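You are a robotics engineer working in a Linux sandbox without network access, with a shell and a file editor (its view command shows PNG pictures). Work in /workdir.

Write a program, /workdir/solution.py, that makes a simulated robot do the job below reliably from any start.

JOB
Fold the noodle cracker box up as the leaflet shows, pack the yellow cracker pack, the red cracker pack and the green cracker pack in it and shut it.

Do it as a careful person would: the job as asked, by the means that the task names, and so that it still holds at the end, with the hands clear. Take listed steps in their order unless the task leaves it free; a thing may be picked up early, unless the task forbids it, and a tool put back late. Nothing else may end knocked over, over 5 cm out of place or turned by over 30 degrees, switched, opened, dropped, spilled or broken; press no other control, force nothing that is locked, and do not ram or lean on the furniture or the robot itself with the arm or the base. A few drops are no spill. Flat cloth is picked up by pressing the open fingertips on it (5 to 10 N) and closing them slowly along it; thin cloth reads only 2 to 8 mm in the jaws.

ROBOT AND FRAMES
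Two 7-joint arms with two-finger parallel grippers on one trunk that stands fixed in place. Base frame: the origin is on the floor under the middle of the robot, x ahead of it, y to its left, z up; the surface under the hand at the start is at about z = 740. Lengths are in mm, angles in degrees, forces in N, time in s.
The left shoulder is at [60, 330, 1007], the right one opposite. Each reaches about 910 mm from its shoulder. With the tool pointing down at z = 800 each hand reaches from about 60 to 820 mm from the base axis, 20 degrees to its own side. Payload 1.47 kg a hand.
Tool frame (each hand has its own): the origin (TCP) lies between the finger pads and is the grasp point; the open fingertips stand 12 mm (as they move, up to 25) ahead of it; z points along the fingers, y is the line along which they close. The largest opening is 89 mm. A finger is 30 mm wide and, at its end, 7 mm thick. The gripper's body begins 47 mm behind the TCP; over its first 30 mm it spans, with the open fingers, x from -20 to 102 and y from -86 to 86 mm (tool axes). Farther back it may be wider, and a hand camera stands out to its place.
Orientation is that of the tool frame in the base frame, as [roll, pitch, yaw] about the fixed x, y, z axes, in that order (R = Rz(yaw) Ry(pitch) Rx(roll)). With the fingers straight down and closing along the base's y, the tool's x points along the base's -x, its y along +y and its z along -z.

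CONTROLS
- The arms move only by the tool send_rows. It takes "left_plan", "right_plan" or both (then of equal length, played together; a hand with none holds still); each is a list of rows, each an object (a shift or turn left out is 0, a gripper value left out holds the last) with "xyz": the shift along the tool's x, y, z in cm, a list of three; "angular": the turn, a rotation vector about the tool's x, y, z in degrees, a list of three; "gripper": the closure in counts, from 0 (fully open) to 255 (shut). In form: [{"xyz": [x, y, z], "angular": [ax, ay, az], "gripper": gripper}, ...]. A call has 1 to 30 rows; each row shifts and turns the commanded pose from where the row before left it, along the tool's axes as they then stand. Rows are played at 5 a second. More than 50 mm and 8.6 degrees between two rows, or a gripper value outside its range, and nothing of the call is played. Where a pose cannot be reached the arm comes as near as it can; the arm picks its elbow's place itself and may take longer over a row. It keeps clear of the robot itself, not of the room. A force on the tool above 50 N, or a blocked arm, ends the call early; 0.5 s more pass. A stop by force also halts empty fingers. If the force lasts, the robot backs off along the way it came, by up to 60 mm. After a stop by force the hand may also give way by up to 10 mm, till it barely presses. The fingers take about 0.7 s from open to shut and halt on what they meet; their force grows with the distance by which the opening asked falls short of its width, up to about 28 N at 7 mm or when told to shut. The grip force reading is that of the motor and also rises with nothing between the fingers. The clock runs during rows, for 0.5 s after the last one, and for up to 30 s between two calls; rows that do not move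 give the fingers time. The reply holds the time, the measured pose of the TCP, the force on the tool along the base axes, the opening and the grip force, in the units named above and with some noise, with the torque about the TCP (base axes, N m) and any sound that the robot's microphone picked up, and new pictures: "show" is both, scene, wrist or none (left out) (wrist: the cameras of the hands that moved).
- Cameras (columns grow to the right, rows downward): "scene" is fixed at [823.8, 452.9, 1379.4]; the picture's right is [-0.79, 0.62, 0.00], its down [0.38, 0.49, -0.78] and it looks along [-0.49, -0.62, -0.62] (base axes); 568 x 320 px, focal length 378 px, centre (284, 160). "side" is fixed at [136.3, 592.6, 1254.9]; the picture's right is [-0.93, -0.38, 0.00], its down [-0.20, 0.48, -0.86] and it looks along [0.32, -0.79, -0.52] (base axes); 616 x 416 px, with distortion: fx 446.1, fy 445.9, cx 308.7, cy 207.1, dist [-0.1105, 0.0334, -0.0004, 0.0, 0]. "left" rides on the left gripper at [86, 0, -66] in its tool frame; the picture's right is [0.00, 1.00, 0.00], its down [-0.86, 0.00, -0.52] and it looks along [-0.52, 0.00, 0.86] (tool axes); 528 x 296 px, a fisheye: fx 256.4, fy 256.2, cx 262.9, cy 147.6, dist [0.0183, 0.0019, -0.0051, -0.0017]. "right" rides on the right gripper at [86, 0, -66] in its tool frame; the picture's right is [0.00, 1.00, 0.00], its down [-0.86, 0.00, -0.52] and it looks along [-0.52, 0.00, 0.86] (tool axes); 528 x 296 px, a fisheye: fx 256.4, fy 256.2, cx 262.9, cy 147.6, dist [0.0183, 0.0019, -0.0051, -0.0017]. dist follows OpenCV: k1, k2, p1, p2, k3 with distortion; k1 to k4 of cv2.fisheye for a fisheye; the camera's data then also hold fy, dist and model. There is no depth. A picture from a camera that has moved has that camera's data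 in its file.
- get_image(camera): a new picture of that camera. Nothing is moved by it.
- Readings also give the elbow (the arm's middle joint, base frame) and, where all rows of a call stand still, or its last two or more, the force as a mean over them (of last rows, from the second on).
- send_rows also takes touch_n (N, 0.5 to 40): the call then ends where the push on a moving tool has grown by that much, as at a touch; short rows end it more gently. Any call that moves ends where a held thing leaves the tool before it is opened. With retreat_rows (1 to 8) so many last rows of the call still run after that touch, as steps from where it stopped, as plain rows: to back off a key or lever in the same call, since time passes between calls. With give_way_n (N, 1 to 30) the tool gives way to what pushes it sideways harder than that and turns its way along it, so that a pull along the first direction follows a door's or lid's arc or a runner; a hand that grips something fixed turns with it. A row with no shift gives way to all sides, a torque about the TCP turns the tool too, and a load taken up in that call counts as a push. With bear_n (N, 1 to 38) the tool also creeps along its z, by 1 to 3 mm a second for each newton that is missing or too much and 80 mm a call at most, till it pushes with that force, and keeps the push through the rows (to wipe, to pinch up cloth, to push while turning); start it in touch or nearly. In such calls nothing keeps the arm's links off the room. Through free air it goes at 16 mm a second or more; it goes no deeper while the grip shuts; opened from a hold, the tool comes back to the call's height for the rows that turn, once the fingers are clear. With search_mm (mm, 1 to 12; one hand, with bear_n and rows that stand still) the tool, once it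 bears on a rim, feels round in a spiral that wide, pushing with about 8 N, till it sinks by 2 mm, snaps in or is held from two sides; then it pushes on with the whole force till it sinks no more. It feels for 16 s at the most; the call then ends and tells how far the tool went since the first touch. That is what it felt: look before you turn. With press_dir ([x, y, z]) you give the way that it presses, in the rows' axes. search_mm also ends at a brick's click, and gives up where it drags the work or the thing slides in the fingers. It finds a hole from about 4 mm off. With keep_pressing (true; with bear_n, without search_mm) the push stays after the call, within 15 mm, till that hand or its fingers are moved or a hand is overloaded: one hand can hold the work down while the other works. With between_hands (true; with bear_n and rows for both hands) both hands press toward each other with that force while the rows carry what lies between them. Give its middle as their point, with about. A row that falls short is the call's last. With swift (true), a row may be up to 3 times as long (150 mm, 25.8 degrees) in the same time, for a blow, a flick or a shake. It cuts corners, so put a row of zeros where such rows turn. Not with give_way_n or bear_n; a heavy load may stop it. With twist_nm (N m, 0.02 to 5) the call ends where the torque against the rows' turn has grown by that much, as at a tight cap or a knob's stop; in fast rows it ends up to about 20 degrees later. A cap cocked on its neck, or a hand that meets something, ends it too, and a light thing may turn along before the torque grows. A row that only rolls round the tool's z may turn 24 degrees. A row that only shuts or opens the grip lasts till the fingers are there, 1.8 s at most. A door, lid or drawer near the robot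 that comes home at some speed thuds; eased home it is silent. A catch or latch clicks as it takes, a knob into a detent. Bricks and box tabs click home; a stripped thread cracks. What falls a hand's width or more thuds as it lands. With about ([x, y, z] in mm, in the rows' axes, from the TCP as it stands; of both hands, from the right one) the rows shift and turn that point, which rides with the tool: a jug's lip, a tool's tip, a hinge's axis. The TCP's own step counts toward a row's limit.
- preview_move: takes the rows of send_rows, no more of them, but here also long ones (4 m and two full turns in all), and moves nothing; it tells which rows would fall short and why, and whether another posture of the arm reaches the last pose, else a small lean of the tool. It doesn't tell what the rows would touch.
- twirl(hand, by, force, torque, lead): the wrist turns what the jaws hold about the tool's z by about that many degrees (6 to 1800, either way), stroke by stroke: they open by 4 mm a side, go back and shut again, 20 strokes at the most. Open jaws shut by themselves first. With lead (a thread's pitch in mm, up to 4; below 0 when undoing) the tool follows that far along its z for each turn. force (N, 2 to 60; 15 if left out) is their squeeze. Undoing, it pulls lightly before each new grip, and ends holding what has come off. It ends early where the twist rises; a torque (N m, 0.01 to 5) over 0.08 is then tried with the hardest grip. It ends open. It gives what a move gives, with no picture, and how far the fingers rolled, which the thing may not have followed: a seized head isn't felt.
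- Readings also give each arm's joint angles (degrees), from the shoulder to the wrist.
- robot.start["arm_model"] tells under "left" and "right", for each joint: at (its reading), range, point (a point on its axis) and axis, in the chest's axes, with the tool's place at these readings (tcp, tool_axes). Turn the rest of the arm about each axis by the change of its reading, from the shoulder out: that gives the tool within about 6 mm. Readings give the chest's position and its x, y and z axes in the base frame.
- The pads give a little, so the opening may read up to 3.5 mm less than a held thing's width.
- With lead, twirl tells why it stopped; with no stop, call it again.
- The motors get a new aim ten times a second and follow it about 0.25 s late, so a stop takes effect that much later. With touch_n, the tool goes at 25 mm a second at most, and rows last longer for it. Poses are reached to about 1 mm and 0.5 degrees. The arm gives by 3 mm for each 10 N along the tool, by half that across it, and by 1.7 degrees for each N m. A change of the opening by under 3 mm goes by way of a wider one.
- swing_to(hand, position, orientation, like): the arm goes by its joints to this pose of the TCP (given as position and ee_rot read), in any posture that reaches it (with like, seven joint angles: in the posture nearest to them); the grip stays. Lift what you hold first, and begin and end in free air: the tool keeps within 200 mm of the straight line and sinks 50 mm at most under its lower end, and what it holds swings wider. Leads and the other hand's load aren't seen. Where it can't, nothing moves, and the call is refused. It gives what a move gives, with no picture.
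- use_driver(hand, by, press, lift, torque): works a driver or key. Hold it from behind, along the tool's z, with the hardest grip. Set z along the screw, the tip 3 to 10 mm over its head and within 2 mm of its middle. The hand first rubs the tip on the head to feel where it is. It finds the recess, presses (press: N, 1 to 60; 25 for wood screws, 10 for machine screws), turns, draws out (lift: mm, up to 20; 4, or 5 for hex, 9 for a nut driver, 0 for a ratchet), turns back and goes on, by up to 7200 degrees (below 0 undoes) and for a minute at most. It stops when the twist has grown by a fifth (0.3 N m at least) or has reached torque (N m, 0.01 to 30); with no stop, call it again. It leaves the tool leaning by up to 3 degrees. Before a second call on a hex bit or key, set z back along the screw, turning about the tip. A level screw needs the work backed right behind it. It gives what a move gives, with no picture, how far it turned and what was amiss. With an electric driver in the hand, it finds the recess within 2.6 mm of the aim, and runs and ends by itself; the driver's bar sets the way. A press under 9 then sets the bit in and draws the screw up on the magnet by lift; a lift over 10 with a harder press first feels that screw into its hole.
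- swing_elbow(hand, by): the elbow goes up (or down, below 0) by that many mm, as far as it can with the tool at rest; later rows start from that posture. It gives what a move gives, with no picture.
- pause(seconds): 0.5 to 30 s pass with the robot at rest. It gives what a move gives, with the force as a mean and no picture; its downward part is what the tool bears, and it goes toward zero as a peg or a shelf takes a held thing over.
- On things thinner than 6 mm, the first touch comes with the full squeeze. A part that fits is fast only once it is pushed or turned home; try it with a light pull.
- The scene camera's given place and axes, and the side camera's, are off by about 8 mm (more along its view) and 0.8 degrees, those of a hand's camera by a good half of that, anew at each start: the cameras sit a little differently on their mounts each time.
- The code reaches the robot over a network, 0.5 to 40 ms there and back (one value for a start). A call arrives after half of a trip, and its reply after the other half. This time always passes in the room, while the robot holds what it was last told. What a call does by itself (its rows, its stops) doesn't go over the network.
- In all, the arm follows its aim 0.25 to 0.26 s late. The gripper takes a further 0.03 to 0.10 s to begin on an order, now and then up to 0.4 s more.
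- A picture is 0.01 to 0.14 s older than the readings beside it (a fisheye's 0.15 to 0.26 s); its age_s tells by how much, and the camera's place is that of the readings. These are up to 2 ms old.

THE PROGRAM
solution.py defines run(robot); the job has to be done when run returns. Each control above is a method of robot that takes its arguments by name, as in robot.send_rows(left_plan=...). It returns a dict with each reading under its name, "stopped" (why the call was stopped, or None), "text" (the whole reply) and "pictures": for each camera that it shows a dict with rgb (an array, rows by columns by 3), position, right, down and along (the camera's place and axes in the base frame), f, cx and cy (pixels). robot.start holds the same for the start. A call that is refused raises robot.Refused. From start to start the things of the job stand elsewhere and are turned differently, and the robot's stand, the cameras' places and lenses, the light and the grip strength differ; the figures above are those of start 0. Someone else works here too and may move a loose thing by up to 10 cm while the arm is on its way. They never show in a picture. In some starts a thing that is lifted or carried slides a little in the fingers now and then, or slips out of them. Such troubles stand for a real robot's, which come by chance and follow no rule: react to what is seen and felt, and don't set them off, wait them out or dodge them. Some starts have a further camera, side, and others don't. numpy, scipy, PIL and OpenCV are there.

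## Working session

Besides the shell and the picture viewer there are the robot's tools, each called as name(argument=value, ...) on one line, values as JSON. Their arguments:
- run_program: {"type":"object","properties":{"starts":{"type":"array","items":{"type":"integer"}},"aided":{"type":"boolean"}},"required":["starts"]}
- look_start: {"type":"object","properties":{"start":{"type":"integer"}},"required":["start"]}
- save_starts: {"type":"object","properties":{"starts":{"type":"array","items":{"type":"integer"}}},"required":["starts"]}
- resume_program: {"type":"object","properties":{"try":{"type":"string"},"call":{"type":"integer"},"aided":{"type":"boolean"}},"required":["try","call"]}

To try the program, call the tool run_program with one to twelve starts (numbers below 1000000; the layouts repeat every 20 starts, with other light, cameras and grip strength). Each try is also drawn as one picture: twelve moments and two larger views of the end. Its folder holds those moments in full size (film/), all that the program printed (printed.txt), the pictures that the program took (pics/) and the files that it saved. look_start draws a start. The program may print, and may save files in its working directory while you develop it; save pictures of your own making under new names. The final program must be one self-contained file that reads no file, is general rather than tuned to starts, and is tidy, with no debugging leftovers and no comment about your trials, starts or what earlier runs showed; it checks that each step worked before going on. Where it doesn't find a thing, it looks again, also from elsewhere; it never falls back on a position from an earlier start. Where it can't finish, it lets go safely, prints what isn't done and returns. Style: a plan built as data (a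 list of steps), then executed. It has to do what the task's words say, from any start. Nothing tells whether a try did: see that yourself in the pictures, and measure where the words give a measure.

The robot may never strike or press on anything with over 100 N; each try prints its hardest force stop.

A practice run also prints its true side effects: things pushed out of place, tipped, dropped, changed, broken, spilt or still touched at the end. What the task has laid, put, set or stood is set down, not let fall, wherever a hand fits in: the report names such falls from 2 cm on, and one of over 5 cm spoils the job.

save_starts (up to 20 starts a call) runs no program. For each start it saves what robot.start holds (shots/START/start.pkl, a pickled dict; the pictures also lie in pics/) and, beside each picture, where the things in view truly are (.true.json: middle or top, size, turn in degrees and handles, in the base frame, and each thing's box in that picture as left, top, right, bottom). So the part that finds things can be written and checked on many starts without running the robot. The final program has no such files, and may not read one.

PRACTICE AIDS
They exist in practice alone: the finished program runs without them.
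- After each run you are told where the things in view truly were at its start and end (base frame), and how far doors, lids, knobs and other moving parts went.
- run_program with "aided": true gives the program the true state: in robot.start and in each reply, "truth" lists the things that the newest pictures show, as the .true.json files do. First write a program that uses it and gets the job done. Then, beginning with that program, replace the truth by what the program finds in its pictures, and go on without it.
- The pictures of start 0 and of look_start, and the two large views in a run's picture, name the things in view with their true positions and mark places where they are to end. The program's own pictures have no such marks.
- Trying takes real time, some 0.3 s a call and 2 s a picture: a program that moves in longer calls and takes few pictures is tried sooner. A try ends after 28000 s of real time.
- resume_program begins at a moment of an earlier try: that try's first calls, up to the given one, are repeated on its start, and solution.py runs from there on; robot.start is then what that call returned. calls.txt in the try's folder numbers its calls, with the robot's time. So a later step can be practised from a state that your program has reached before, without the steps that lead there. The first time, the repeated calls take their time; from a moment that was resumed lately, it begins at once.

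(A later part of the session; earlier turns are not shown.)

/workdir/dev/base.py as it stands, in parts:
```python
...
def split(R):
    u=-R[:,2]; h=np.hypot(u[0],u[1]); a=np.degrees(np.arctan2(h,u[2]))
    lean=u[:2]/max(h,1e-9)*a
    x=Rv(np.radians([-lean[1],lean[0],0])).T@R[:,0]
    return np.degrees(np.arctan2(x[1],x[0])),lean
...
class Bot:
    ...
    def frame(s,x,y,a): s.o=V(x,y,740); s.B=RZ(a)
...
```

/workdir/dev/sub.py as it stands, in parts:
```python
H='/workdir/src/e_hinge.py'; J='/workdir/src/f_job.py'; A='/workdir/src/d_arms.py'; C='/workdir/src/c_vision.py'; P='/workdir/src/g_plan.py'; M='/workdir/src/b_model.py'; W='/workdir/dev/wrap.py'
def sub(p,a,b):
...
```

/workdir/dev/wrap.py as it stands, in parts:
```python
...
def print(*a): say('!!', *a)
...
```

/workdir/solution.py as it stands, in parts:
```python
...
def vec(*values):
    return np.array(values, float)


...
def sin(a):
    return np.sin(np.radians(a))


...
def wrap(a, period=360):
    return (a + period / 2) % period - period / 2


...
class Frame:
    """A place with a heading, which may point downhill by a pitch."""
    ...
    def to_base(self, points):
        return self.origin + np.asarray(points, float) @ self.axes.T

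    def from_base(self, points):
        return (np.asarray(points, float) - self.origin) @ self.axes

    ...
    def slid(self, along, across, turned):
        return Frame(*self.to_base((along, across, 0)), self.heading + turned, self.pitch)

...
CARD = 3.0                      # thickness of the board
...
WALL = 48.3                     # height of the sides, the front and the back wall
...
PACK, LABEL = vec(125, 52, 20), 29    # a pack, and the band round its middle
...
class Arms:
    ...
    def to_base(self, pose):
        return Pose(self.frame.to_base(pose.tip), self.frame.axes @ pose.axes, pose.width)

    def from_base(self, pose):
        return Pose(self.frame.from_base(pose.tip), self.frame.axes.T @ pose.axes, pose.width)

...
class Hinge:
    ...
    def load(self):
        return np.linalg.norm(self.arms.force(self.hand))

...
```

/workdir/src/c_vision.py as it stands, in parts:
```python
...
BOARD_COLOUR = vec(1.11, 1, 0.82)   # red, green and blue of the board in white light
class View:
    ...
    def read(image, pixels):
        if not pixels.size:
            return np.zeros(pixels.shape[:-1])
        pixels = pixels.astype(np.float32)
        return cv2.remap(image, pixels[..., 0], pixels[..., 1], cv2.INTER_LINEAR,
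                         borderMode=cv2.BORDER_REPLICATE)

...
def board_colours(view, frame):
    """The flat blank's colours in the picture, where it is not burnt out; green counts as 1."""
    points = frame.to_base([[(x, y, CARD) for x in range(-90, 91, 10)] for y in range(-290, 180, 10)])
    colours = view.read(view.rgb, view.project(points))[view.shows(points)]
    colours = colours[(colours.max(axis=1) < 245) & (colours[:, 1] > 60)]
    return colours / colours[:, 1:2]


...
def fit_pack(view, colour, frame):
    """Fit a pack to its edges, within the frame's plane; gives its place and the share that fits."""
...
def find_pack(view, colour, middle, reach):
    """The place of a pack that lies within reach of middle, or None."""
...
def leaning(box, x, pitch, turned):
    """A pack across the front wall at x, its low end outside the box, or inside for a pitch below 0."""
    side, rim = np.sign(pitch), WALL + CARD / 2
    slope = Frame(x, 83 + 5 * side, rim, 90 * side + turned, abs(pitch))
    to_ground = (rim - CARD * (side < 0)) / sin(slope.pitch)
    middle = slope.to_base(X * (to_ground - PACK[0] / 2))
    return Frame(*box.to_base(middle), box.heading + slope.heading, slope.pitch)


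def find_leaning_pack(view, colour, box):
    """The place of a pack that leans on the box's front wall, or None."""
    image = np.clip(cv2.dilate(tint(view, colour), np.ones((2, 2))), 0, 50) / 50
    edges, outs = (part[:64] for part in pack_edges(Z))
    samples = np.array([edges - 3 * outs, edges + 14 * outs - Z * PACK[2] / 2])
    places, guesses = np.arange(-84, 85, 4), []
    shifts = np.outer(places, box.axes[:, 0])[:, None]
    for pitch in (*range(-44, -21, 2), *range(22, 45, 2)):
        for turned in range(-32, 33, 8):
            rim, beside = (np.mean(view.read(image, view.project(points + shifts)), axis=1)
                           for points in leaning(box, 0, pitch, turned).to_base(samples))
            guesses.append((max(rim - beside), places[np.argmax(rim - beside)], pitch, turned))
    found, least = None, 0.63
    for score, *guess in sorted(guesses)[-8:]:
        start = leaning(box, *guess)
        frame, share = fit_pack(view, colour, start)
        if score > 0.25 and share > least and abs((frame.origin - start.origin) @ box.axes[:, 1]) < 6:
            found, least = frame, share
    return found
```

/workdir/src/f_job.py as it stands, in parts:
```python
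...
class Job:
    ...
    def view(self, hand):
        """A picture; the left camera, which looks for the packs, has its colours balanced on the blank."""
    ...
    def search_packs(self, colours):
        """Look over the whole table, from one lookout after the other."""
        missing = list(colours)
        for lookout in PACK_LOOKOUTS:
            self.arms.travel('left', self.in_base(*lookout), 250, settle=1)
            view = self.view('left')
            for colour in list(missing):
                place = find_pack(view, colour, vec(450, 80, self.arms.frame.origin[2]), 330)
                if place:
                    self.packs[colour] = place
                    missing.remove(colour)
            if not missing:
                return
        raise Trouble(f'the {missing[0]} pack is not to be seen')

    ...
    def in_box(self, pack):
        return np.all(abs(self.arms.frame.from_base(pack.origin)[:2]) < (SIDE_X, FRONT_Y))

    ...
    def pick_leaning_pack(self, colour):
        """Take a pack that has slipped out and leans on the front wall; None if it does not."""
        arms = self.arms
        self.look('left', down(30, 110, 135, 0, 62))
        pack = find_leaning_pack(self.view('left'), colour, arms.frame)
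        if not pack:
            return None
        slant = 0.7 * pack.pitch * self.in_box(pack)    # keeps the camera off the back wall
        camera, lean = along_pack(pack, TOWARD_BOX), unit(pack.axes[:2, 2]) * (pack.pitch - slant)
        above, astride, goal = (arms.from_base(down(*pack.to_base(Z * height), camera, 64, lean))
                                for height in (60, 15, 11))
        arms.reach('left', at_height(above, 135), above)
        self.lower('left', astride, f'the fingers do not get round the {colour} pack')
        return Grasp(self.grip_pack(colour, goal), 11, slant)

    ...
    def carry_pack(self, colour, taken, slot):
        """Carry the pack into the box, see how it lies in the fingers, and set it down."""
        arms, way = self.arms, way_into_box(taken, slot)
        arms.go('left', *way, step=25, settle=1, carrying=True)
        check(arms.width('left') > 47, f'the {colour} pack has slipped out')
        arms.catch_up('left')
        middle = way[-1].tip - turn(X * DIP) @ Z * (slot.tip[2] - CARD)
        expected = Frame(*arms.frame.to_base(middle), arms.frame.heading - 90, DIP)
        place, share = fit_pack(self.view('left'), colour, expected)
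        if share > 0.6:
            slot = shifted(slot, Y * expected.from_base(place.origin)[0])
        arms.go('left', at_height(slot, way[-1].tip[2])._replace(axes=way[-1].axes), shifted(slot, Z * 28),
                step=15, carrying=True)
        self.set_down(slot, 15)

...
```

```bash
cd /workdir; cp -r src src_083; python3 - <<'P'
def edit(p,pairs):
    s=open(p).read()
    for a,b in pairs:
        assert s.count(a)==1,(s.count(a),a); s=s.replace(a,b)
    open(p,'w').write(s)
edit('src/c_vision.py',[('''    side, rim = np.sign(pitch), WALL + CARD / 2
    slope = Frame(x, 83 + 5 * side, rim, 90 * side + turned, abs(pitch))
    to_ground = (rim - CARD * (side < 0)) / sin(slope.pitch)
    middle = slope.to_base(X * (to_ground - PACK[0] / 2))
    return''','''    side, rim = np.sign(pitch), WALL + CARD / 2
    slope = Frame(x, 83 + 5 * side, rim, 90 * side + turned, abs(pitch))
    to_ground = (rim - CARD * (side < 0)) / sin(slope.pitch)
    balanced = to_ground > PACK[0] + 15
    middle = slope.to_base((0, -5 * 0, 0) if False else X * (-5 if balanced else to_ground - PACK[0] / 2))
    return'''.replace("(0, -5 * 0, 0) if False else ","")),
("for pitch in (*range(-44, -21, 2), *range(22, 45, 2)):","for pitch in (*range(-44, -21, 2), -8, -2, 2, 8, *range(22, 45, 2)):")])
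edit('src/f_job.py',[('''        place, share = fit_pack(self.view('left'), colour, expected)
        if share > 0.6:
''','''        view = self.view('left')
        place, share = max((fit_pack(view, colour, expected.slid(along, 0, 0)) for along in (0, -16, 16)),
                           key=lambda fit: fit[1])
        if share > 0.6:
'''),
('''        slant = 0.7 * pack.pitch * self.in_box(pack)    # keeps the camera off the back wall
''','''        dips_in = pack.axes[:, 0] @ arms.frame.axes[:, 1] < 0
        slant = 0.7 * pack.pitch * dips_in      # keeps the camera off the back wall
''')])
P
./mk.sh; awk 'length>110{print FILENAME": "FNR}' solution.py; sed -n '/^def leaning/,/^def find_lean/p' src/c_vision.py
cat > /tmp/ev2.py <<'P'
exec(open('/workdir/dev/col.py').read().split("if __name__")[0])
np.set_printoptions(suppress=True,precision=1)
for run in sorted(glob.glob('/workdir/runs/083_*')):
    run=run.split('/')[-1]; ds=load(run); b=[BOARD_COLOUR]*10
    for d in ds:
        if d['hand']!='left': continue
        if not any(d['folds'].values()): b+=list(board_colours(d['view'],d['T'] or d['F']))
        v=d['view']; v.gains=BOARD_COLOUR/np.median(b,axis=0); box=d['F']
        for c,(p,t) in d['tpacks'].items():
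            loc=box.from_base(Frame(*p).origin)
            if d['where'].startswith('pick_lean') and t>5:
                f=find_leaning_pack(v,c,box)
                print(run,d['i'],c,'tilt',t,f and (f.pitch,round(wrap(f.heading-box.heading)),box.from_base(f.to_base(Z*10))-(loc+Z*10),round(fit_pack(v,c,f)[1],2)))
            if d['where'].startswith('carry') and loc[2]>25 and abs(loc[1])<45:
                x={'yellow':-40,'red':40,'green':0}[c]; e=Frame(*box.to_base((x,8,41.3)),box.heading-90,15)
                fits=[fit_pack(v,c,e.slid(a,0,0)) for a in (0,-16,16)]; f,s=max(fits,key=lambda t:t[1])
                print('   carry',run,d['i'],c,'true slide %.1f'%e.from_base(box.to_base(loc+Z*10))[0],'found %.1f'%e.from_base(f.origin)[0],[round(t[1],2) for t in fits])
P
python3 /tmp/ev2.py | sed 's/np.float64//g'; (python3 dev/evl.py 083 neg; python3 dev/evl.py 082 neg) | tail
```

```text
1909 lines
def leaning(box, x, pitch, turned):
    """A pack across the front wall at x, its low end outside the box, or inside for a pitch below 0."""
    side, rim = np.sign(pitch), WALL + CARD / 2
    slope = Frame(x, 83 + 5 * side, rim, 90 * side + turned, abs(pitch))
    to_ground = (rim - CARD * (side < 0)) / sin(slope.pitch)
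    balanced = to_ground > PACK[0] + 15
    middle = slope.to_base(X * (-5 if balanced else to_ground - PACK[0] / 2))
    return Frame(*box.to_base(middle), box.heading + slope.heading, slope.pitch)


def find_leaning_pack(view, colour, box):
083_start1 57 yellow tilt 32 (32, 89, array([-1.2, -1.3,  0.3]), (0.92))
   carry 083_start1 58 yellow true slide -0.8 found -1.3 [(0.83), (0.48), (0.42)]
   carry 083_start1 73 red true slide 0.3 found -0.8 [(0.86), (0.42), (0.31)]
083_start1 84 green tilt 38 (40, 91, array([-1.5, -0.9, -0.9]), (0.94))
   carry 083_start1 85 green true slide 0.2 found -1.5 [(0.85), (0.85), (0.32)]
   carry 083_start11 58 yellow true slide 22.3 found 21.8 [(0.43), (0.54), (0.81)]
   carry 083_start11 66 yellow true slide 1.9 found 0.6 [(0.77), (0.59), (0.51)]
   carry 083_start11 76 red true slide -0.5 found -2.5 [(0.92), (0.54), (0.47)]
   carry 083_start11 84 green true slide -0.5 found -2.3 [(0.8), (0.4), (0.36)]
083_start13 57 yellow tilt 23 (22, -88, array([ 0.2, -0.6, -0.1]), (0.66))
   carry 083_start13 58 yellow true slide -4.4 found -4.5 [(0.82), (0.44), (0.38)]
   carry 083_start13 71 red true slide -11.2 found -13.4 [(0.43), (0.83), (0.43)]
   carry 083_start13 85 green true slide -0.8 found -4.0 [(0.91), (0.93), (0.35)]
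   carry 083_start14 62 yellow true slide 11.8 found 11.5 [(0.79), (0.35), (0.78)]
   carry 083_start14 67 red true slide 21.6 found 20.7 [(0.45), (0.45), (0.9)]
   carry 083_start14 75 red true slide -0.4 found -1.4 [(0.86), (0.46), (0.51)]
083_start14 92 green tilt 8 (8, 89, array([-1.2, -0.1, -1.3]), (0.95))
083_start14 101 green tilt 8 (8, 90, array([-1.1,  0.1, -1.3]), (0.96))
   carry 083_start16 67 yellow true slide 2.0 found -0.5 [(0.76), (0.47), (0.44)]
083_start16 75 red tilt 27 (26, 90, array([ 0.4, -0.4, -0.2]), (0.95))
   carry 083_start16 76 red true slide 0.4 found -2.4 [(0.76), (0.45), (0.45)]
083_start16 87 green tilt 26 (26, -90, array([-1.2, -0. , -1. ]), (0.98))
   carry 083_start16 88 green true slide -0.9 found -3.1 [(0.65), (0.33), (0.39)]
   carry 083_start18 65 yellow true slide -0.3 found -1.5 [(0.69), (0.39), (0.49)]
083_start18 73 red tilt 34 (34, 90, array([ 0.7, -0.8, -0.1]), (0.96))
   carry 083_start18 74 red true slide -1.0 found -1.8 [(0.83), (0.37), (0.46)]
   carry 083_start18 82 green true slide -3.2 found -2.4 [(0.88), (0.88), (0.34)]
   carry 083_start3 67 yellow true slide -0.7 found -0.6 [(0.75), (0.44), (0.43)]
083_start3 81 red tilt 38 (40, -91, array([-1. , -1.2, -2. ]), (0.99))
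   carry 083_start3 82 red true slide -4.7 found -3.6 [(0.82), (0.37), (0.37)]
   carry 083_start3 90 green true slide -2.8 found -3.6 [(0.82), (0.82), (0.24)]
   carry 083_start6 66 yellow true slide 1.2 found -1.6 [(0.74), (0.48), (0.49)]
   carry 083_start6 71 red true slide 3.4 found 0.8 [(0.74), (0.46), (0.47)]
083_start6 82 green tilt 29 (30, -90, array([-1.3, -0.2, -2.7]), (0.97))
   carry 083_start6 83 green true slide -1.7 found -3.3 [(0.63), (0.33), (0.34)]
FALSE 083_start14 55 _carry_pa yellow [-39.5 173.5   0. ] 22 share 0.59 flat 0.99
FALSE 083_start16 65 pack_is_t yellow [-40.9  14.9   3. ] 22 share 0.66 flat 0.96
2 of 559
FALSE 082_start2 82 search_pa yellow [-67.4  -1.3   3. ] 22 share 0.64 flat 0.78
1 of 795
```

```bash
cd /workdir; python3 - <<'P'
def edit(p,pairs):
    s=open(p).read()
    for a,b in pairs:
        assert s.count(a)==1,(s.count(a),a); s=s.replace(a,b)
    open(p,'w').write(s)
edit('src/c_vision.py',[('''@ box.axes[:, 1]) < 6:
            found, least = frame, share
    return found
''','''@ box.axes[:, 1]) < 6:
            found, least = frame, share
    flat = found and find_pack(view, colour, vec(*found.origin[:2], box.origin[2]), 60)
    return None if flat and fit_pack(view, colour, flat)[1] > least else found
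'''),('''    """The place of a pack that leans on the box's front wall, or None."""''','''    """The place of a pack that leans on the front wall; None unless that fits better than lying flat."""''')])
P
./mk.sh; awk 'length>110{print FILENAME": "FNR}' solution.py; python3 /tmp/ev2.py | grep -v carry | grep -c None; (python3 dev/evl.py 083 neg & python3 dev/evl.py 082 neg & python3 dev/evl.py 082 | grep "pick_lean" | cut -c1-100 | grep none; wait); grep -n -i -E "truth|open\(|pickle|trial|start [0-9]|debug|TODO|run 0" solution.py; python3 -m pyflakes solution.py 2>&1 | head; cp -r src src_084; cp solution.py dev/final_084.py
```

```text
1910 lines
0
082_start11 81 pick_lean green none
082_start14 81 pick_lean green none
082_start2 79 pick_lean green none
082_start5 78 pick_lean green none
0 of 559
0 of 795
python3.13: No module named pyflakes
```

run_program(starts=[316,313,311,304,301,318,314,307,300,305,310,319], aided=false)

```text
start 316: the program ran to its end; ended at 1179 s after 843 calls; force stops 0; side effects: none; picture: runs/084_start316/film.png
truly, at the start (base frame, mm): noodle cracker box middle [454.0, -158.0, 741.0], turned -159.0 degrees; yellow cracker pack middle [389.0, 67.0, 750.0], turned -162.0 degrees; noodle cracker box inside top [455.0, -160.0, 743.0], turned -159.0 degrees; red cracker pack middle [371.0, 185.0, 750.0], turned 14.0 degrees; green cracker pack middle [663.0, 73.0, 750.0], turned -121.0 degrees; dowel cap middle [550.0, 330.0, 749.0], turned 90.0 degrees; bamboo slat middle [405.0, 292.0, 756.0], turned 0.0 degrees; dowel cap middle [605.0, 330.0, 749.0], turned 90.0 degrees; dowel cap middle [550.0, 385.0, 749.0], turned 90.0 degrees; bamboo slat middle [405.0, 346.0, 756.0], turned 0.0 degrees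; dowel cap middle [605.0, 385.0, 749.0], turned 90.0 degrees; noodle cracker box left front ear middle [532.0, -9.0, 741.0], turned to -0.0 degrees (shut 90.0, open 0.0); noodle cracker box right side middle [337.0, -203.0, 741.0], turned to 0.0 degrees (shut 90.0, open 0.0); noodle cracker box right back ear middle [376.0, -306.0, 741.0], turned to 0.0 degrees (shut 90.0, open 0.0); bamboo slat middle [405.0, 400.0, 756.0], turned 0.0 degrees; noodle cracker box back wall middle [493.0, -262.0, 741.0], turned to -0.0 degrees (shut 90.0, open 0.0)
truly, at the end (base frame, mm): noodle cracker box middle [373.0, 78.0, 741.0], turned -175.0 degrees; yellow cracker pack middle [315.0, 70.0, 753.0], turned -82.0 degrees; noodle cracker box inside top [373.0, 76.0, 743.0], turned -175.0 degrees; red cracker pack middle [429.0, 81.0, 753.0], turned 93.0 degrees; green cracker pack middle [373.0, 77.0, 753.0], turned -85.0 degrees; noodle cracker box wall top middle [366.0, 161.0, 790.0], turned to 89.5 degrees (shut 90.0, open 0.0); noodle cracker box right lid wing middle [275.0, 68.0, 770.0], turned to 87.9 degrees (shut 90.0, open 0.0); noodle cracker box lid middle [373.0, 73.0, 788.0], turned to 90.6 degrees (shut 90.0, open 0.0); noodle cracker box right side middle [272.0, 69.0, 766.0], turned to 90.6 degrees (shut 90.0, open 0.0); noodle cracker box right front ear middle [294.0, 155.0, 765.0], turned to 89.6 degrees (shut 90.0, open 0.0); noodle cracker box front wall middle [365.0, 164.0, 766.0], turned to 89.4 degrees (shut 90.0, open 0.0); noodle cracker box right back ear middle [305.0, -11.0, 765.0], turned to 89.8 degrees (shut 90.0, open 0.0); noodle cracker box lid flap middle [366.0, 150.0, 768.0], turned to 100.3 degrees (shut 90.0, open 0.0); noodle cracker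 box inner wall middle [366.0, 157.0, 766.0], turned to 89.6 degrees (shut 90.0, open 0.0); noodle cracker box left front ear middle [437.0, 167.0, 765.0], turned to 89.6 degrees (shut 90.0, open 0.0); noodle cracker box back wall middle [380.0, -8.0, 766.0], turned to 90.3 degrees (shut 90.0, open 0.0)
truly, parts that move: noodle cracker box left front ear turns from 90 (shut) to 0 (open) degrees: -0 at the start, -71.3 to 165.5 on the way, 89.6 at the end; noodle cracker box right side turns from 90 (shut) to 0 (open) degrees: 0 at the start, 0 to 157.1 on the way, 90.6 at the end; noodle cracker box right back ear turns from 90 (shut) to 0 (open) degrees: 0 at the start, -66.3 to 165.3 on the way, 89.8 at the end; noodle cracker box back wall turns from 90 (shut) to 0 (open) degrees: -0 at the start, -1.5 to 90.5 on the way, 90.3 at the end; noodle cracker box right lid wing turns from 90 (shut) to 0 (open) degrees: 0 at the start, 0 to 100.3 on the way, 87.9 at the end; noodle cracker box right front ear turns from 90 (shut) to 0 (open) degrees: -0 at the start, -66.4 to 164.5 on the way, 89.6 at the end; noodle cracker box front wall turns from 90 (shut) to 0 (open) degrees: -0 at the start, -0.1 to 90.7 on the way, 89.4 at the end; noodle cracker box lid turns from 90 (shut) to 0 (open) degrees: 0 at the start, -0.5 to 90.6 on the way, 90.6 at the end
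Could not pack the green pack: stopped in row 3 (left hand): the held thing left the tool; the commanded pose is now the measured one.
The box is packed and shut.

start 313: the program ran to its end; ended at 1114 s after 795 calls; force stops 0; side effects: none; picture: runs/084_start313/film.png
truly, at the start (base frame, mm): noodle cracker box middle [404.0, -216.0, 741.0], turned -158.0 degrees; yellow cracker pack middle [351.0, 81.0, 750.0], turned 90.0 degrees; noodle cracker box inside top [404.0, -217.0, 743.0], turned -158.0 degrees; red cracker pack middle [474.0, 85.0, 750.0], turned -102.0 degrees; green cracker pack middle [282.0, 88.0, 750.0], turned -91.0 degrees; bamboo slat middle [405.0, 192.0, 756.0], turned 0.0 degrees; bamboo slat middle [405.0, 246.0, 756.0], turned 0.0 degrees; dowel cap middle [550.0, 230.0, 749.0], turned 90.0 degrees; bamboo slat middle [405.0, 300.0, 756.0], turned 0.0 degrees; dowel cap middle [550.0, 285.0, 749.0], turned 90.0 degrees; dowel cap middle [605.0, 230.0, 749.0], turned 90.0 degrees; noodle cracker box back wall middle [446.0, -318.0, 741.0], turned to -0.0 degrees (shut 90.0, open 0.0); bamboo slat middle [405.0, 354.0, 756.0], turned 0.0 degrees; noodle cracker box right side middle [288.0, -264.0, 741.0], turned to 0.0 degrees (shut 90.0, open 0.0); dowel cap middle [605.0, 285.0, 749.0], turned 90.0 degrees; noodle cracker box front wall middle [362.0, -113.0, 741.0], turned to -0.0 degrees (shut 90.0, open 0.0)
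truly, at the end (base frame, mm): noodle cracker box middle [372.0, 80.0, 741.0], turned -173.0 degrees; yellow cracker pack middle [315.0, 71.0, 753.0], turned 100.0 degrees; noodle cracker box inside top [372.0, 78.0, 743.0], turned -173.0 degrees; red cracker pack middle [429.0, 84.0, 753.0], turned -90.0 degrees; green cracker pack middle [371.0, 81.0, 753.0], turned -84.0 degrees; noodle cracker box wall top middle [362.0, 163.0, 790.0], turned to 90.0 degrees (shut 90.0, open 0.0); noodle cracker box right lid wing middle [275.0, 67.0, 770.0], turned to 88.0 degrees (shut 90.0, open 0.0); noodle cracker box lid middle [372.0, 75.0, 789.0], turned to 90.1 degrees (shut 90.0, open 0.0); noodle cracker box right side middle [271.0, 68.0, 766.0], turned to 91.1 degrees (shut 90.0, open 0.0); noodle cracker box right front ear middle [291.0, 155.0, 765.0], turned to 89.6 degrees (shut 90.0, open 0.0); noodle cracker box lid flap middle [363.0, 152.0, 769.0], turned to 100.2 degrees (shut 90.0, open 0.0); noodle cracker box front wall middle [362.0, 166.0, 766.0], turned to 89.4 degrees (shut 90.0, open 0.0); noodle cracker box inner wall middle [363.0, 159.0, 766.0], turned to 89.1 degrees (shut 90.0, open 0.0); noodle cracker box right back ear middle [307.0, -11.0, 765.0], turned to 89.8 degrees (shut 90.0, open 0.0); bamboo slat middle [405.0, 192.0, 756.0], turned 0.0 degrees; noodle cracker box left front ear middle [434.0, 171.0, 765.0], turned to 89.6 degrees (shut 90.0, open 0.0)
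truly, parts that move: noodle cracker box back wall turns from 90 (shut) to 0 (open) degrees: -0 at the start, -1.4 to 90.5 on the way, 90.3 at the end; noodle cracker box right side turns from 90 (shut) to 0 (open) degrees: 0 at the start, 0 to 158.2 on the way, 91.1 at the end; noodle cracker box front wall turns from 90 (shut) to 0 (open) degrees: -0 at the start, -0.1 to 90.7 on the way, 89.4 at the end; noodle cracker box left side turns from 90 (shut) to 0 (open) degrees: 0 at the start, 0 to 156.8 on the way, 90.2 at the end; noodle cracker box right back ear turns from 90 (shut) to 0 (open) degrees: 0 at the start, -70.2 to 164 on the way, 89.8 at the end; noodle cracker box wall top turns from 90 (shut) to 0 (open) degrees: -0 at the start, -6.2 to 91.4 on the way, 90 at the end; noodle cracker box left back ear turns from 90 (shut) to 0 (open) degrees: 0 at the start, -64.8 to 166.9 on the way, 89.8 at the end; noodle cracker box right front ear turns from 90 (shut) to 0 (open) degrees: -0 at the start, -70.2 to 165.9 on the way, 89.6 at the end
Could not pack the green pack: stopped in row 12 (left hand): the held thing left the tool; the commanded pose is now the measured one.
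The box is packed and shut.

start 311: the program ran to its end; ended at 1094 s after 776 calls; force stops 0; side effects: none; picture: runs/084_start311/film.png
truly, at the start (base frame, mm): noodle cracker box middle [437.0, -174.0, 741.0], turned 170.0 degrees; yellow cracker pack middle [398.0, 75.0, 750.0], turned -178.0 degrees; noodle cracker box inside top [436.0, -176.0, 743.0], turned 170.0 degrees; red cracker pack middle [385.0, 222.0, 750.0], turned 165.0 degrees; green cracker pack middle [568.0, 142.0, 750.0], turned 18.0 degrees; bamboo slat middle [405.0, 292.0, 756.0], turned 0.0 degrees; dowel cap middle [550.0, 330.0, 749.0], turned 90.0 degrees; bamboo slat middle [405.0, 346.0, 756.0], turned 0.0 degrees; dowel cap middle [605.0, 330.0, 749.0], turned 90.0 degrees; dowel cap middle [550.0, 385.0, 749.0], turned 90.0 degrees; bamboo slat middle [405.0, 400.0, 756.0], turned 0.0 degrees; dowel cap middle [605.0, 385.0, 749.0], turned 90.0 degrees; noodle cracker box back wall middle [418.0, -283.0, 741.0], turned to -0.0 degrees (shut 90.0, open 0.0); noodle cracker box right side middle [313.0, -152.0, 741.0], turned to 0.0 degrees (shut 90.0, open 0.0); noodle cracker box inner wall middle [465.0, -11.0, 741.0], turned to -0.0 degrees (shut 90.0, open 0.0); noodle cracker box front wall middle [456.0, -65.0, 741.0], turned to -0.0 degrees (shut 90.0, open 0.0)
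truly, at the end (base frame, mm): noodle cracker box middle [372.0, 84.0, 741.0], turned -175.0 degrees; yellow cracker pack middle [315.0, 79.0, 753.0], turned -83.0 degrees; noodle cracker box inside top [373.0, 82.0, 743.0], turned -175.0 degrees; red cracker pack middle [429.0, 88.0, 753.0], turned 95.0 degrees; green cracker pack middle [373.0, 82.0, 753.0], turned 95.0 degrees; noodle cracker box wall top middle [365.0, 167.0, 790.0], turned to 89.4 degrees (shut 90.0, open 0.0); noodle cracker box right lid wing middle [275.0, 73.0, 770.0], turned to 87.9 degrees (shut 90.0, open 0.0); noodle cracker box lid middle [373.0, 79.0, 789.0], turned to 90.1 degrees (shut 90.0, open 0.0); noodle cracker box right side middle [272.0, 74.0, 766.0], turned to 90.5 degrees (shut 90.0, open 0.0); noodle cracker box right front ear middle [293.0, 160.0, 765.0], turned to 89.6 degrees (shut 90.0, open 0.0); noodle cracker box lid flap middle [365.0, 157.0, 769.0], turned to 98.4 degrees (shut 90.0, open 0.0); noodle cracker box front wall middle [364.0, 171.0, 766.0], turned to 89.4 degrees (shut 90.0, open 0.0); noodle cracker box inner wall middle [365.0, 163.0, 766.0], turned to 89.8 degrees (shut 90.0, open 0.0); noodle cracker box right back ear middle [306.0, -6.0, 765.0], turned to 89.8 degrees (shut 90.0, open 0.0); noodle cracker box left front ear middle [437.0, 174.0, 766.0], turned to 89.6 degrees (shut 90.0, open 0.0); noodle cracker box back wall middle [381.0, -2.0, 766.0], turned to 90.3 degrees (shut 90.0, open 0.0)
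truly, parts that move: noodle cracker box back wall turns from 90 (shut) to 0 (open) degrees: -0 at the start, -1.5 to 90.5 on the way, 90.3 at the end; noodle cracker box right side turns from 90 (shut) to 0 (open) degrees: 0 at the start, -0.1 to 157.9 on the way, 90.5 at the end; noodle cracker box inner wall turns from 90 (shut) to 0 (open) degrees: -0 at the start, -0 to 137.9 on the way, 89.8 at the end; noodle cracker box front wall turns from 90 (shut) to 0 (open) degrees: -0 at the start, -0.1 to 90.6 on the way, 89.4 at the end; noodle cracker box left side turns from 90 (shut) to 0 (open) degrees: 0 at the start, 0 to 150.4 on the way, 90 at the end; noodle cracker box right back ear turns from 90 (shut) to 0 (open) degrees: 0 at the start, -69.1 to 164.5 on the way, 89.8 at the end; noodle cracker box wall top turns from 90 (shut) to 0 (open) degrees: -0 at the start, -0.2 to 91.5 on the way, 89.4 at the end; noodle cracker box left back ear turns from 90 (shut) to 0 (open) degrees: 0 at the start, -42.3 to 166.7 on the way, 89.8 at the end
The box is packed and shut.

start 304: the program ran to its end; ended at 1116 s after 788 calls; force stops 0; side effects: none; picture: runs/084_start304/film.png
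truly, at the start (base frame, mm): noodle cracker box middle [373.0, -91.0, 741.0], turned 171.0 degrees; yellow cracker pack middle [310.0, 179.0, 750.0], turned 14.0 degrees; noodle cracker box inside top [373.0, -93.0, 743.0], turned 171.0 degrees; red cracker pack middle [342.0, 297.0, 750.0], turned -143.0 degrees; green cracker pack middle [585.0, 274.0, 750.0], turned -114.0 degrees; noodle cracker box left side middle [497.0, -110.0, 741.0], turned to 0.0 degrees (shut 90.0, open 0.0); noodle cracker box left front ear middle [514.0, 1.0, 741.0], turned to -0.0 degrees (shut 90.0, open 0.0); noodle cracker box front wall middle [390.0, 18.0, 741.0], turned to -0.0 degrees (shut 90.0, open 0.0); box leaflet middle [692.0, -101.0, 873.0], turned -81.0 degrees; noodle cracker box wall top middle [394.0, 45.0, 741.0], turned to -0.0 degrees (shut 90.0, open 0.0); noodle cracker box left back ear middle [480.0, -219.0, 741.0], turned to 0.0 degrees (shut 90.0, open 0.0); noodle cracker box back wall middle [356.0, -201.0, 741.0], turned to -0.0 degrees (shut 90.0, open 0.0); noodle cracker box inner wall middle [398.0, 72.0, 741.0], turned to -0.0 degrees (shut 90.0, open 0.0); noodle cracker box right side middle [249.0, -72.0, 741.0], turned to 0.0 degrees (shut 90.0, open 0.0); noodle cracker box right front ear middle [266.0, 39.0, 741.0], turned to -0.0 degrees (shut 90.0, open 0.0); bamboo slat middle [355.0, 392.0, 756.0], turned 0.0 degrees
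truly, at the end (base frame, mm): noodle cracker box middle [372.0, 77.0, 741.0], turned -174.0 degrees; yellow cracker pack middle [316.0, 69.0, 753.0], turned 98.0 degrees; noodle cracker box inside top [372.0, 75.0, 743.0], turned -174.0 degrees; red cracker pack middle [429.0, 79.0, 753.0], turned -85.0 degrees; green cracker pack middle [372.0, 75.0, 753.0], turned -84.0 degrees; noodle cracker box wall top middle [364.0, 160.0, 790.0], turned to 90.2 degrees (shut 90.0, open 0.0); noodle cracker box lid middle [373.0, 72.0, 789.0], turned to 90.2 degrees (shut 90.0, open 0.0); noodle cracker box right lid wing middle [275.0, 65.0, 770.0], turned to 87.9 degrees (shut 90.0, open 0.0); noodle cracker box right side middle [271.0, 66.0, 766.0], turned to 90.5 degrees (shut 90.0, open 0.0); noodle cracker box right front ear middle [292.0, 152.0, 765.0], turned to 89.6 degrees (shut 90.0, open 0.0); noodle cracker box lid flap middle [365.0, 150.0, 769.0], turned to 98.3 degrees (shut 90.0, open 0.0); noodle cracker box front wall middle [363.0, 163.0, 766.0], turned to 89.4 degrees (shut 90.0, open 0.0); noodle cracker box right back ear middle [307.0, -14.0, 765.0], turned to 89.8 degrees (shut 90.0, open 0.0); noodle cracker box inner wall middle [364.0, 156.0, 766.0], turned to 89.0 degrees (shut 90.0, open 0.0); noodle cracker box left front ear middle [436.0, 167.0, 765.0], turned to 89.6 degrees (shut 90.0, open 0.0); noodle cracker box back wall middle [381.0, -9.0, 766.0], turned to 90.3 degrees (shut 90.0, open 0.0)
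truly, parts that move: noodle cracker box left side turns from 90 (shut) to 0 (open) degrees: 0 at the start, 0 to 158 on the way, 90.2 at the end; noodle cracker box left front ear turns from 90 (shut) to 0 (open) degrees: -0 at the start, -69.3 to 169 on the way, 89.6 at the end; noodle cracker box front wall turns from 90 (shut) to 0 (open) degrees: -0 at the start, -0.1 to 90.7 on the way, 89.4 at the end; noodle cracker box wall top turns from 90 (shut) to 0 (open) degrees: -0 at the start, -0.2 to 91.7 on the way, 90.2 at the end; noodle cracker box left back ear turns from 90 (shut) to 0 (open) degrees: 0 at the start, -69.2 to 165.2 on the way, 89.8 at the end; noodle cracker box back wall turns from 90 (shut) to 0 (open) degrees: -0 at the start, -1 to 90.5 on the way, 90.3 at the end; noodle cracker box inner wall turns from 90 (shut) to 0 (open) degrees: -0 at the start, -0 to 140.4 on the way, 89 at the end; noodle cracker box right side turns from 90 (shut) to 0 (open) degrees: 0 at the start, 0 to 155.1 on the way, 90.5 at the end
Could not pack the yellow pack: stopped in row 13 (left hand): the held thing left the tool; the commanded pose is now the measured one.
The box is packed and shut.

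start 301: the program ran to its end; ended at 1083 s after 767 calls; force stops 0; side effects: none; picture: runs/084_start301/film.png
truly, at the start (base frame, mm): noodle cracker box middle [388.0, -211.0, 741.0], turned -177.0 degrees; yellow cracker pack middle [407.0, 53.0, 750.0], turned 23.0 degrees; noodle cracker box inside top [388.0, -213.0, 743.0], turned -177.0 degrees; red cracker pack middle [385.0, 191.0, 750.0], turned -15.0 degrees; green cracker pack middle [566.0, 61.0, 750.0], turned -132.0 degrees; bamboo slat middle [405.0, 292.0, 756.0], turned 0.0 degrees; bamboo slat middle [405.0, 346.0, 756.0], turned 0.0 degrees; noodle cracker box left side middle [513.0, -205.0, 741.0], turned to 0.0 degrees (shut 90.0, open 0.0); noodle cracker box back wall middle [393.0, -322.0, 741.0], turned to -0.0 degrees (shut 90.0, open 0.0); noodle cracker box front wall middle [382.0, -101.0, 741.0], turned to -0.0 degrees (shut 90.0, open 0.0); dowel cap middle [550.0, 330.0, 749.0], turned 90.0 degrees; noodle cracker box wall top middle [380.0, -73.0, 741.0], turned to -0.0 degrees (shut 90.0, open 0.0); noodle cracker box inner wall middle [379.0, -47.0, 741.0], turned to -0.0 degrees (shut 90.0, open 0.0); noodle cracker box left back ear middle [519.0, -315.0, 741.0], turned to 0.0 degrees (shut 90.0, open 0.0); noodle cracker box right side middle [262.0, -218.0, 741.0], turned to 0.0 degrees (shut 90.0, open 0.0); noodle cracker box left front ear middle [507.0, -93.0, 741.0], turned to -0.0 degrees (shut 90.0, open 0.0)
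truly, at the end (base frame, mm): noodle cracker box middle [374.0, 80.0, 741.0], turned -176.0 degrees; yellow cracker pack middle [317.0, 74.0, 753.0], turned 97.0 degrees; noodle cracker box inside top [374.0, 79.0, 743.0], turned -176.0 degrees; red cracker pack middle [428.0, 83.0, 753.0], turned -90.0 degrees; green cracker pack middle [372.0, 81.0, 753.0], turned -86.0 degrees; noodle cracker box wall top middle [367.0, 164.0, 790.0], turned to 89.5 degrees (shut 90.0, open 0.0); noodle cracker box right lid wing middle [276.0, 71.0, 770.0], turned to 87.8 degrees (shut 90.0, open 0.0); noodle cracker box lid middle [374.0, 76.0, 789.0], turned to 90.1 degrees (shut 90.0, open 0.0); noodle cracker box right side middle [272.0, 72.0, 766.0], turned to 90.1 degrees (shut 90.0, open 0.0); noodle cracker box right front ear middle [295.0, 158.0, 765.0], turned to 89.6 degrees (shut 90.0, open 0.0); noodle cracker box lid flap middle [368.0, 153.0, 769.0], turned to 99.7 degrees (shut 90.0, open 0.0); noodle cracker box front wall middle [367.0, 167.0, 766.0], turned to 89.4 degrees (shut 90.0, open 0.0); noodle cracker box inner wall middle [367.0, 160.0, 766.0], turned to 89.6 degrees (shut 90.0, open 0.0); noodle cracker box right back ear middle [306.0, -8.0, 765.0], turned to 89.9 degrees (shut 90.0, open 0.0); noodle cracker box left front ear middle [439.0, 169.0, 765.0], turned to 89.6 degrees (shut 90.0, open 0.0); noodle cracker box back wall middle [380.0, -6.0, 766.0], turned to 90.3 degrees (shut 90.0, open 0.0)
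truly, parts that move: noodle cracker box left side turns from 90 (shut) to 0 (open) degrees: 0 at the start, 0 to 158 on the way, 90.3 at the end; noodle cracker box back wall turns from 90 (shut) to 0 (open) degrees: -0 at the start, -1.3 to 90.5 on the way, 90.3 at the end; noodle cracker box front wall turns from 90 (shut) to 0 (open) degrees: -0 at the start, -0.1 to 90.7 on the way, 89.4 at the end; noodle cracker box wall top turns from 90 (shut) to 0 (open) degrees: -0 at the start, -0.2 to 91 on the way, 89.5 at the end; noodle cracker box inner wall turns from 90 (shut) to 0 (open) degrees: -0 at the start, -0 to 140.7 on the way, 89.6 at the end; noodle cracker box left back ear turns from 90 (shut) to 0 (open) degrees: 0 at the start, -69.1 to 164.4 on the way, 89.8 at the end; noodle cracker box right side turns from 90 (shut) to 0 (open) degrees: 0 at the start, -0.1 to 157 on the way, 90.1 at the end; noodle cracker box left front ear turns from 90 (shut) to 0 (open) degrees: -0 at the start, -69.1 to 167.2 on the way, 89.6 at the end
The box is packed and shut.

start 318: the program ran to its end; ended at 1081 s after 766 calls; force stops 0; side effects: none; picture: runs/084_start318/film.png
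truly, at the start (base frame, mm): noodle cracker box middle [442.0, -292.0, 741.0], turned 148.0 degrees; yellow cracker pack middle [344.0, 33.0, 750.0], turned 25.0 degrees; noodle cracker box inside top [441.0, -293.0, 743.0], turned 148.0 degrees; red cracker pack middle [386.0, 220.0, 750.0], turned 4.0 degrees; green cracker pack middle [566.0, -1.0, 750.0], turned -86.0 degrees; noodle cracker box right front ear middle [394.0, -130.0, 741.0], turned to -0.0 degrees (shut 90.0, open 0.0); noodle cracker box inner wall middle [529.0, -151.0, 741.0], turned to -0.0 degrees (shut 90.0, open 0.0); bamboo slat middle [405.0, 292.0, 756.0], turned 0.0 degrees; noodle cracker box wall top middle [514.0, -174.0, 741.0], turned to -0.0 degrees (shut 90.0, open 0.0); noodle cracker box right side middle [335.0, -225.0, 741.0], turned to 0.0 degrees (shut 90.0, open 0.0); noodle cracker box right back ear middle [277.0, -319.0, 741.0], turned to 0.0 degrees (shut 90.0, open 0.0); noodle cracker box front wall middle [500.0, -197.0, 741.0], turned to -0.0 degrees (shut 90.0, open 0.0); noodle cracker box back wall middle [384.0, -386.0, 741.0], turned to -0.0 degrees (shut 90.0, open 0.0); dowel cap middle [550.0, 330.0, 749.0], turned 90.0 degrees; bamboo slat middle [405.0, 346.0, 756.0], turned 0.0 degrees; dowel cap middle [605.0, 330.0, 749.0], turned 90.0 degrees
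truly, at the end (base frame, mm): noodle cracker box middle [374.0, 79.0, 741.0], turned -174.0 degrees; yellow cracker pack middle [316.0, 72.0, 753.0], turned 99.0 degrees; noodle cracker box inside top [374.0, 78.0, 743.0], turned -174.0 degrees; red cracker pack middle [428.0, 83.0, 753.0], turned 93.0 degrees; green cracker pack middle [374.0, 79.0, 753.0], turned -84.0 degrees; noodle cracker box wall top middle [366.0, 162.0, 790.0], turned to 90.1 degrees (shut 90.0, open 0.0); noodle cracker box right lid wing middle [277.0, 68.0, 770.0], turned to 87.9 degrees (shut 90.0, open 0.0); noodle cracker box lid middle [375.0, 75.0, 789.0], turned to 90.2 degrees (shut 90.0, open 0.0); noodle cracker box right side middle [273.0, 69.0, 766.0], turned to 90.2 degrees (shut 90.0, open 0.0); noodle cracker box right front ear middle [294.0, 155.0, 765.0], turned to 89.6 degrees (shut 90.0, open 0.0); noodle cracker box lid flap middle [367.0, 152.0, 769.0], turned to 98.7 degrees (shut 90.0, open 0.0); noodle cracker box front wall middle [365.0, 166.0, 766.0], turned to 89.4 degrees (shut 90.0, open 0.0); noodle cracker box inner wall middle [366.0, 159.0, 766.0], turned to 89.1 degrees (shut 90.0, open 0.0); noodle cracker box right back ear middle [308.0, -11.0, 765.0], turned to 89.7 degrees (shut 90.0, open 0.0); noodle cracker box left front ear middle [437.0, 170.0, 765.0], turned to 89.6 degrees (shut 90.0, open 0.0); noodle cracker box back wall middle [383.0, -7.0, 766.0], turned to 90.2 degrees (shut 90.0, open 0.0)
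truly, parts that move: noodle cracker box right front ear turns from 90 (shut) to 0 (open) degrees: -0 at the start, -64.9 to 164.6 on the way, 89.6 at the end; noodle cracker box inner wall turns from 90 (shut) to 0 (open) degrees: -0 at the start, -0 to 139.7 on the way, 89.1 at the end; noodle cracker box wall top turns from 90 (shut) to 0 (open) degrees: -0 at the start, -0.3 to 91.6 on the way, 90.1 at the end; noodle cracker box right side turns from 90 (shut) to 0 (open) degrees: 0 at the start, 0 to 156.6 on the way, 90.2 at the end; noodle cracker box right back ear turns from 90 (shut) to 0 (open) degrees: 0 at the start, -64.8 to 167.8 on the way, 89.7 at the end; noodle cracker box front wall turns from 90 (shut) to 0 (open) degrees: -0 at the start, -0.1 to 90.7 on the way, 89.4 at the end; noodle cracker box back wall turns from 90 (shut) to 0 (open) degrees: -0 at the start, -1.3 to 90.5 on the way, 90.2 at the end; noodle cracker box right lid wing turns from 90 (shut) to 0 (open) degrees: 0 at the start, 0 to 100.7 on the way, 87.9 at the end
The box is packed and shut.

start 314: the program ran to its end; ended at 1121 s after 809 calls; force stops 0; side effects: none; picture: runs/084_start314/film.png
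truly, at the start (base frame, mm): noodle cracker box middle [487.0, -130.0, 741.0], turned 171.0 degrees; yellow cracker pack middle [330.0, 119.0, 750.0], turned -5.0 degrees; noodle cracker box inside top [486.0, -132.0, 743.0], turned 171.0 degrees; red cracker pack middle [374.0, 245.0, 750.0], turned 128.0 degrees; green cracker pack middle [598.0, 181.0, 750.0], turned -95.0 degrees; bamboo slat middle [405.0, 342.0, 756.0], turned 0.0 degrees; bamboo slat middle [405.0, 396.0, 756.0], turned 0.0 degrees; dowel cap middle [550.0, 380.0, 749.0], turned 90.0 degrees; bamboo slat middle [405.0, 450.0, 756.0], turned 0.0 degrees; dowel cap middle [605.0, 380.0, 749.0], turned 90.0 degrees; noodle cracker box back wall middle [470.0, -240.0, 741.0], turned to -0.0 degrees (shut 90.0, open 0.0); dowel cap middle [550.0, 435.0, 749.0], turned 90.0 degrees; noodle cracker box inner wall middle [511.0, 33.0, 741.0], turned to -0.0 degrees (shut 90.0, open 0.0); noodle cracker box right side middle [362.0, -112.0, 741.0], turned to 0.0 degrees (shut 90.0, open 0.0); noodle cracker box right back ear middle [346.0, -221.0, 741.0], turned to 0.0 degrees (shut 90.0, open 0.0); noodle cracker box wall top middle [507.0, 6.0, 741.0], turned to -0.0 degrees (shut 90.0, open 0.0)
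truly, at the end (base frame, mm): noodle cracker box middle [372.0, 82.0, 741.0], turned -173.0 degrees; yellow cracker pack middle [318.0, 74.0, 753.0], turned 101.0 degrees; noodle cracker box inside top [372.0, 81.0, 743.0], turned -173.0 degrees; red cracker pack middle [428.0, 86.0, 753.0], turned 95.0 degrees; green cracker pack middle [373.0, 78.0, 753.0], turned -83.0 degrees; noodle cracker box wall top middle [362.0, 165.0, 790.0], turned to 89.0 degrees (shut 90.0, open 0.0); noodle cracker box right lid wing middle [275.0, 68.0, 770.0], turned to 88.0 degrees (shut 90.0, open 0.0); noodle cracker box lid middle [373.0, 78.0, 789.0], turned to 90.1 degrees (shut 90.0, open 0.0); noodle cracker box right side middle [272.0, 70.0, 766.0], turned to 90.7 degrees (shut 90.0, open 0.0); noodle cracker box right front ear middle [290.0, 156.0, 765.0], turned to 89.6 degrees (shut 90.0, open 0.0); noodle cracker box lid flap middle [363.0, 155.0, 769.0], turned to 99.2 degrees (shut 90.0, open 0.0); noodle cracker box front wall middle [361.0, 168.0, 766.0], turned to 89.4 degrees (shut 90.0, open 0.0); noodle cracker box inner wall middle [362.0, 161.0, 766.0], turned to 90.1 degrees (shut 90.0, open 0.0); noodle cracker box right back ear middle [309.0, -10.0, 765.0], turned to 89.8 degrees (shut 90.0, open 0.0); noodle cracker box left front ear middle [433.0, 174.0, 765.0], turned to 89.6 degrees (shut 90.0, open 0.0); noodle cracker box back wall middle [383.0, -4.0, 766.0], turned to 90.3 degrees (shut 90.0, open 0.0)
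truly, parts that move: noodle cracker box back wall turns from 90 (shut) to 0 (open) degrees: -0 at the start, -1.3 to 90.5 on the way, 90.3 at the end; noodle cracker box inner wall turns from 90 (shut) to 0 (open) degrees: -0 at the start, -0 to 141.1 on the way, 90.1 at the end; noodle cracker box right side turns from 90 (shut) to 0 (open) degrees: 0 at the start, 0 to 158 on the way, 90.7 at the end; noodle cracker box right back ear turns from 90 (shut) to 0 (open) degrees: 0 at the start, -69.4 to 164.9 on the way, 89.8 at the end; noodle cracker box wall top turns from 90 (shut) to 0 (open) degrees: -0 at the start, -0.3 to 90.9 on the way, 89 at the end; noodle cracker box left side turns from 90 (shut) to 0 (open) degrees: 0 at the start, 0 to 157.9 on the way, 90.9 at the end; noodle cracker box left back ear turns from 90 (shut) to 0 (open) degrees: 0 at the start, -68.7 to 166 on the way, 89.8 at the end; noodle cracker box lid turns from 90 (shut) to 0 (open) degrees: 0 at the start, -0.3 to 90.1 on the way, 90.1 at the end
The box is packed and shut.

start 307: the program ran to its end; ended at 1096 s after 760 calls; force stops 0; side effects: none; picture: runs/084_start307/film.png
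truly, at the start (base frame, mm): noodle cracker box middle [412.0, -139.0, 741.0], turned 169.0 degrees; yellow cracker pack middle [428.0, 85.0, 750.0], turned -17.0 degrees; noodle cracker box inside top [412.0, -141.0, 743.0], turned 169.0 degrees; red cracker pack middle [396.0, 205.0, 750.0], turned 39.0 degrees; green cracker pack middle [612.0, 215.0, 750.0], turned 131.0 degrees; noodle cracker box left side middle [535.0, -163.0, 741.0], turned to 0.0 degrees (shut 90.0, open 0.0); noodle cracker box front wall middle [434.0, -30.0, 741.0], turned to -0.0 degrees (shut 90.0, open 0.0); noodle cracker box back wall middle [391.0, -248.0, 741.0], turned to -0.0 degrees (shut 90.0, open 0.0); bamboo slat middle [405.0, 292.0, 756.0], turned 0.0 degrees; noodle cracker box wall top middle [439.0, -3.0, 741.0], turned to -0.0 degrees (shut 90.0, open 0.0); noodle cracker box left front ear middle [557.0, -53.0, 741.0], turned to -0.0 degrees (shut 90.0, open 0.0); noodle cracker box left back ear middle [514.0, -271.0, 741.0], turned to 0.0 degrees (shut 90.0, open 0.0); noodle cracker box right side middle [289.0, -114.0, 741.0], turned to 0.0 degrees (shut 90.0, open 0.0); noodle cracker box inner wall middle [444.0, 23.0, 741.0], turned to -0.0 degrees (shut 90.0, open 0.0); bamboo slat middle [405.0, 346.0, 756.0], turned 0.0 degrees; box leaflet middle [722.0, -151.0, 873.0], turned -93.0 degrees
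truly, at the end (base frame, mm): noodle cracker box middle [375.0, 80.0, 741.0], turned -174.0 degrees; yellow cracker pack middle [318.0, 72.0, 753.0], turned -86.0 degrees; noodle cracker box inside top [375.0, 78.0, 743.0], turned -174.0 degrees; red cracker pack middle [431.0, 84.0, 753.0], turned 95.0 degrees; green cracker pack middle [376.0, 76.0, 753.0], turned 95.0 degrees; noodle cracker box lid middle [376.0, 75.0, 789.0], turned to 90.1 degrees (shut 90.0, open 0.0); noodle cracker box right lid wing middle [278.0, 68.0, 770.0], turned to 87.9 degrees (shut 90.0, open 0.0); noodle cracker box wall top middle [366.0, 163.0, 790.0], turned to 89.5 degrees (shut 90.0, open 0.0); noodle cracker box right side middle [274.0, 69.0, 766.0], turned to 90.6 degrees (shut 90.0, open 0.0); noodle cracker box right front ear middle [295.0, 155.0, 765.0], turned to 89.6 degrees (shut 90.0, open 0.0); noodle cracker box lid flap middle [367.0, 152.0, 769.0], turned to 100.5 degrees (shut 90.0, open 0.0); noodle cracker box front wall middle [366.0, 166.0, 766.0], turned to 89.4 degrees (shut 90.0, open 0.0); noodle cracker box right back ear middle [310.0, -11.0, 765.0], turned to 89.8 degrees (shut 90.0, open 0.0); noodle cracker box inner wall middle [367.0, 159.0, 766.0], turned to 89.7 degrees (shut 90.0, open 0.0); noodle cracker box left front ear middle [438.0, 170.0, 765.0], turned to 89.6 degrees (shut 90.0, open 0.0); noodle cracker box back wall middle [384.0, -6.0, 766.0], turned to 90.3 degrees (shut 90.0, open 0.0)
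truly, parts that move: noodle cracker box left side turns from 90 (shut) to 0 (open) degrees: 0 at the start, -0.2 to 157.8 on the way, 90.2 at the end; noodle cracker box front wall turns from 90 (shut) to 0 (open) degrees: -0 at the start, -0.1 to 90.7 on the way, 89.4 at the end; noodle cracker box back wall turns from 90 (shut) to 0 (open) degrees: -0 at the start, -1.5 to 90.5 on the way, 90.3 at the end; noodle cracker box wall top turns from 90 (shut) to 0 (open) degrees: -0 at the start, -0.2 to 91 on the way, 89.5 at the end; noodle cracker box left front ear turns from 90 (shut) to 0 (open) degrees: -0 at the start, -68.1 to 165.6 on the way, 89.6 at the end; noodle cracker box left back ear turns from 90 (shut) to 0 (open) degrees: 0 at the start, -68.1 to 166 on the way, 89.8 at the end; noodle cracker box right side turns from 90 (shut) to 0 (open) degrees: 0 at the start, 0 to 157.7 on the way, 90.6 at the end; noodle cracker box inner wall turns from 90 (shut) to 0 (open) degrees: -0 at the start, -0 to 139.9 on the way, 89.7 at the end
The box is packed and shut.

start 300: the program ran to its end; ended at 1152 s after 830 calls; force stops 0; side effects: none; picture: runs/084_start300/film.png
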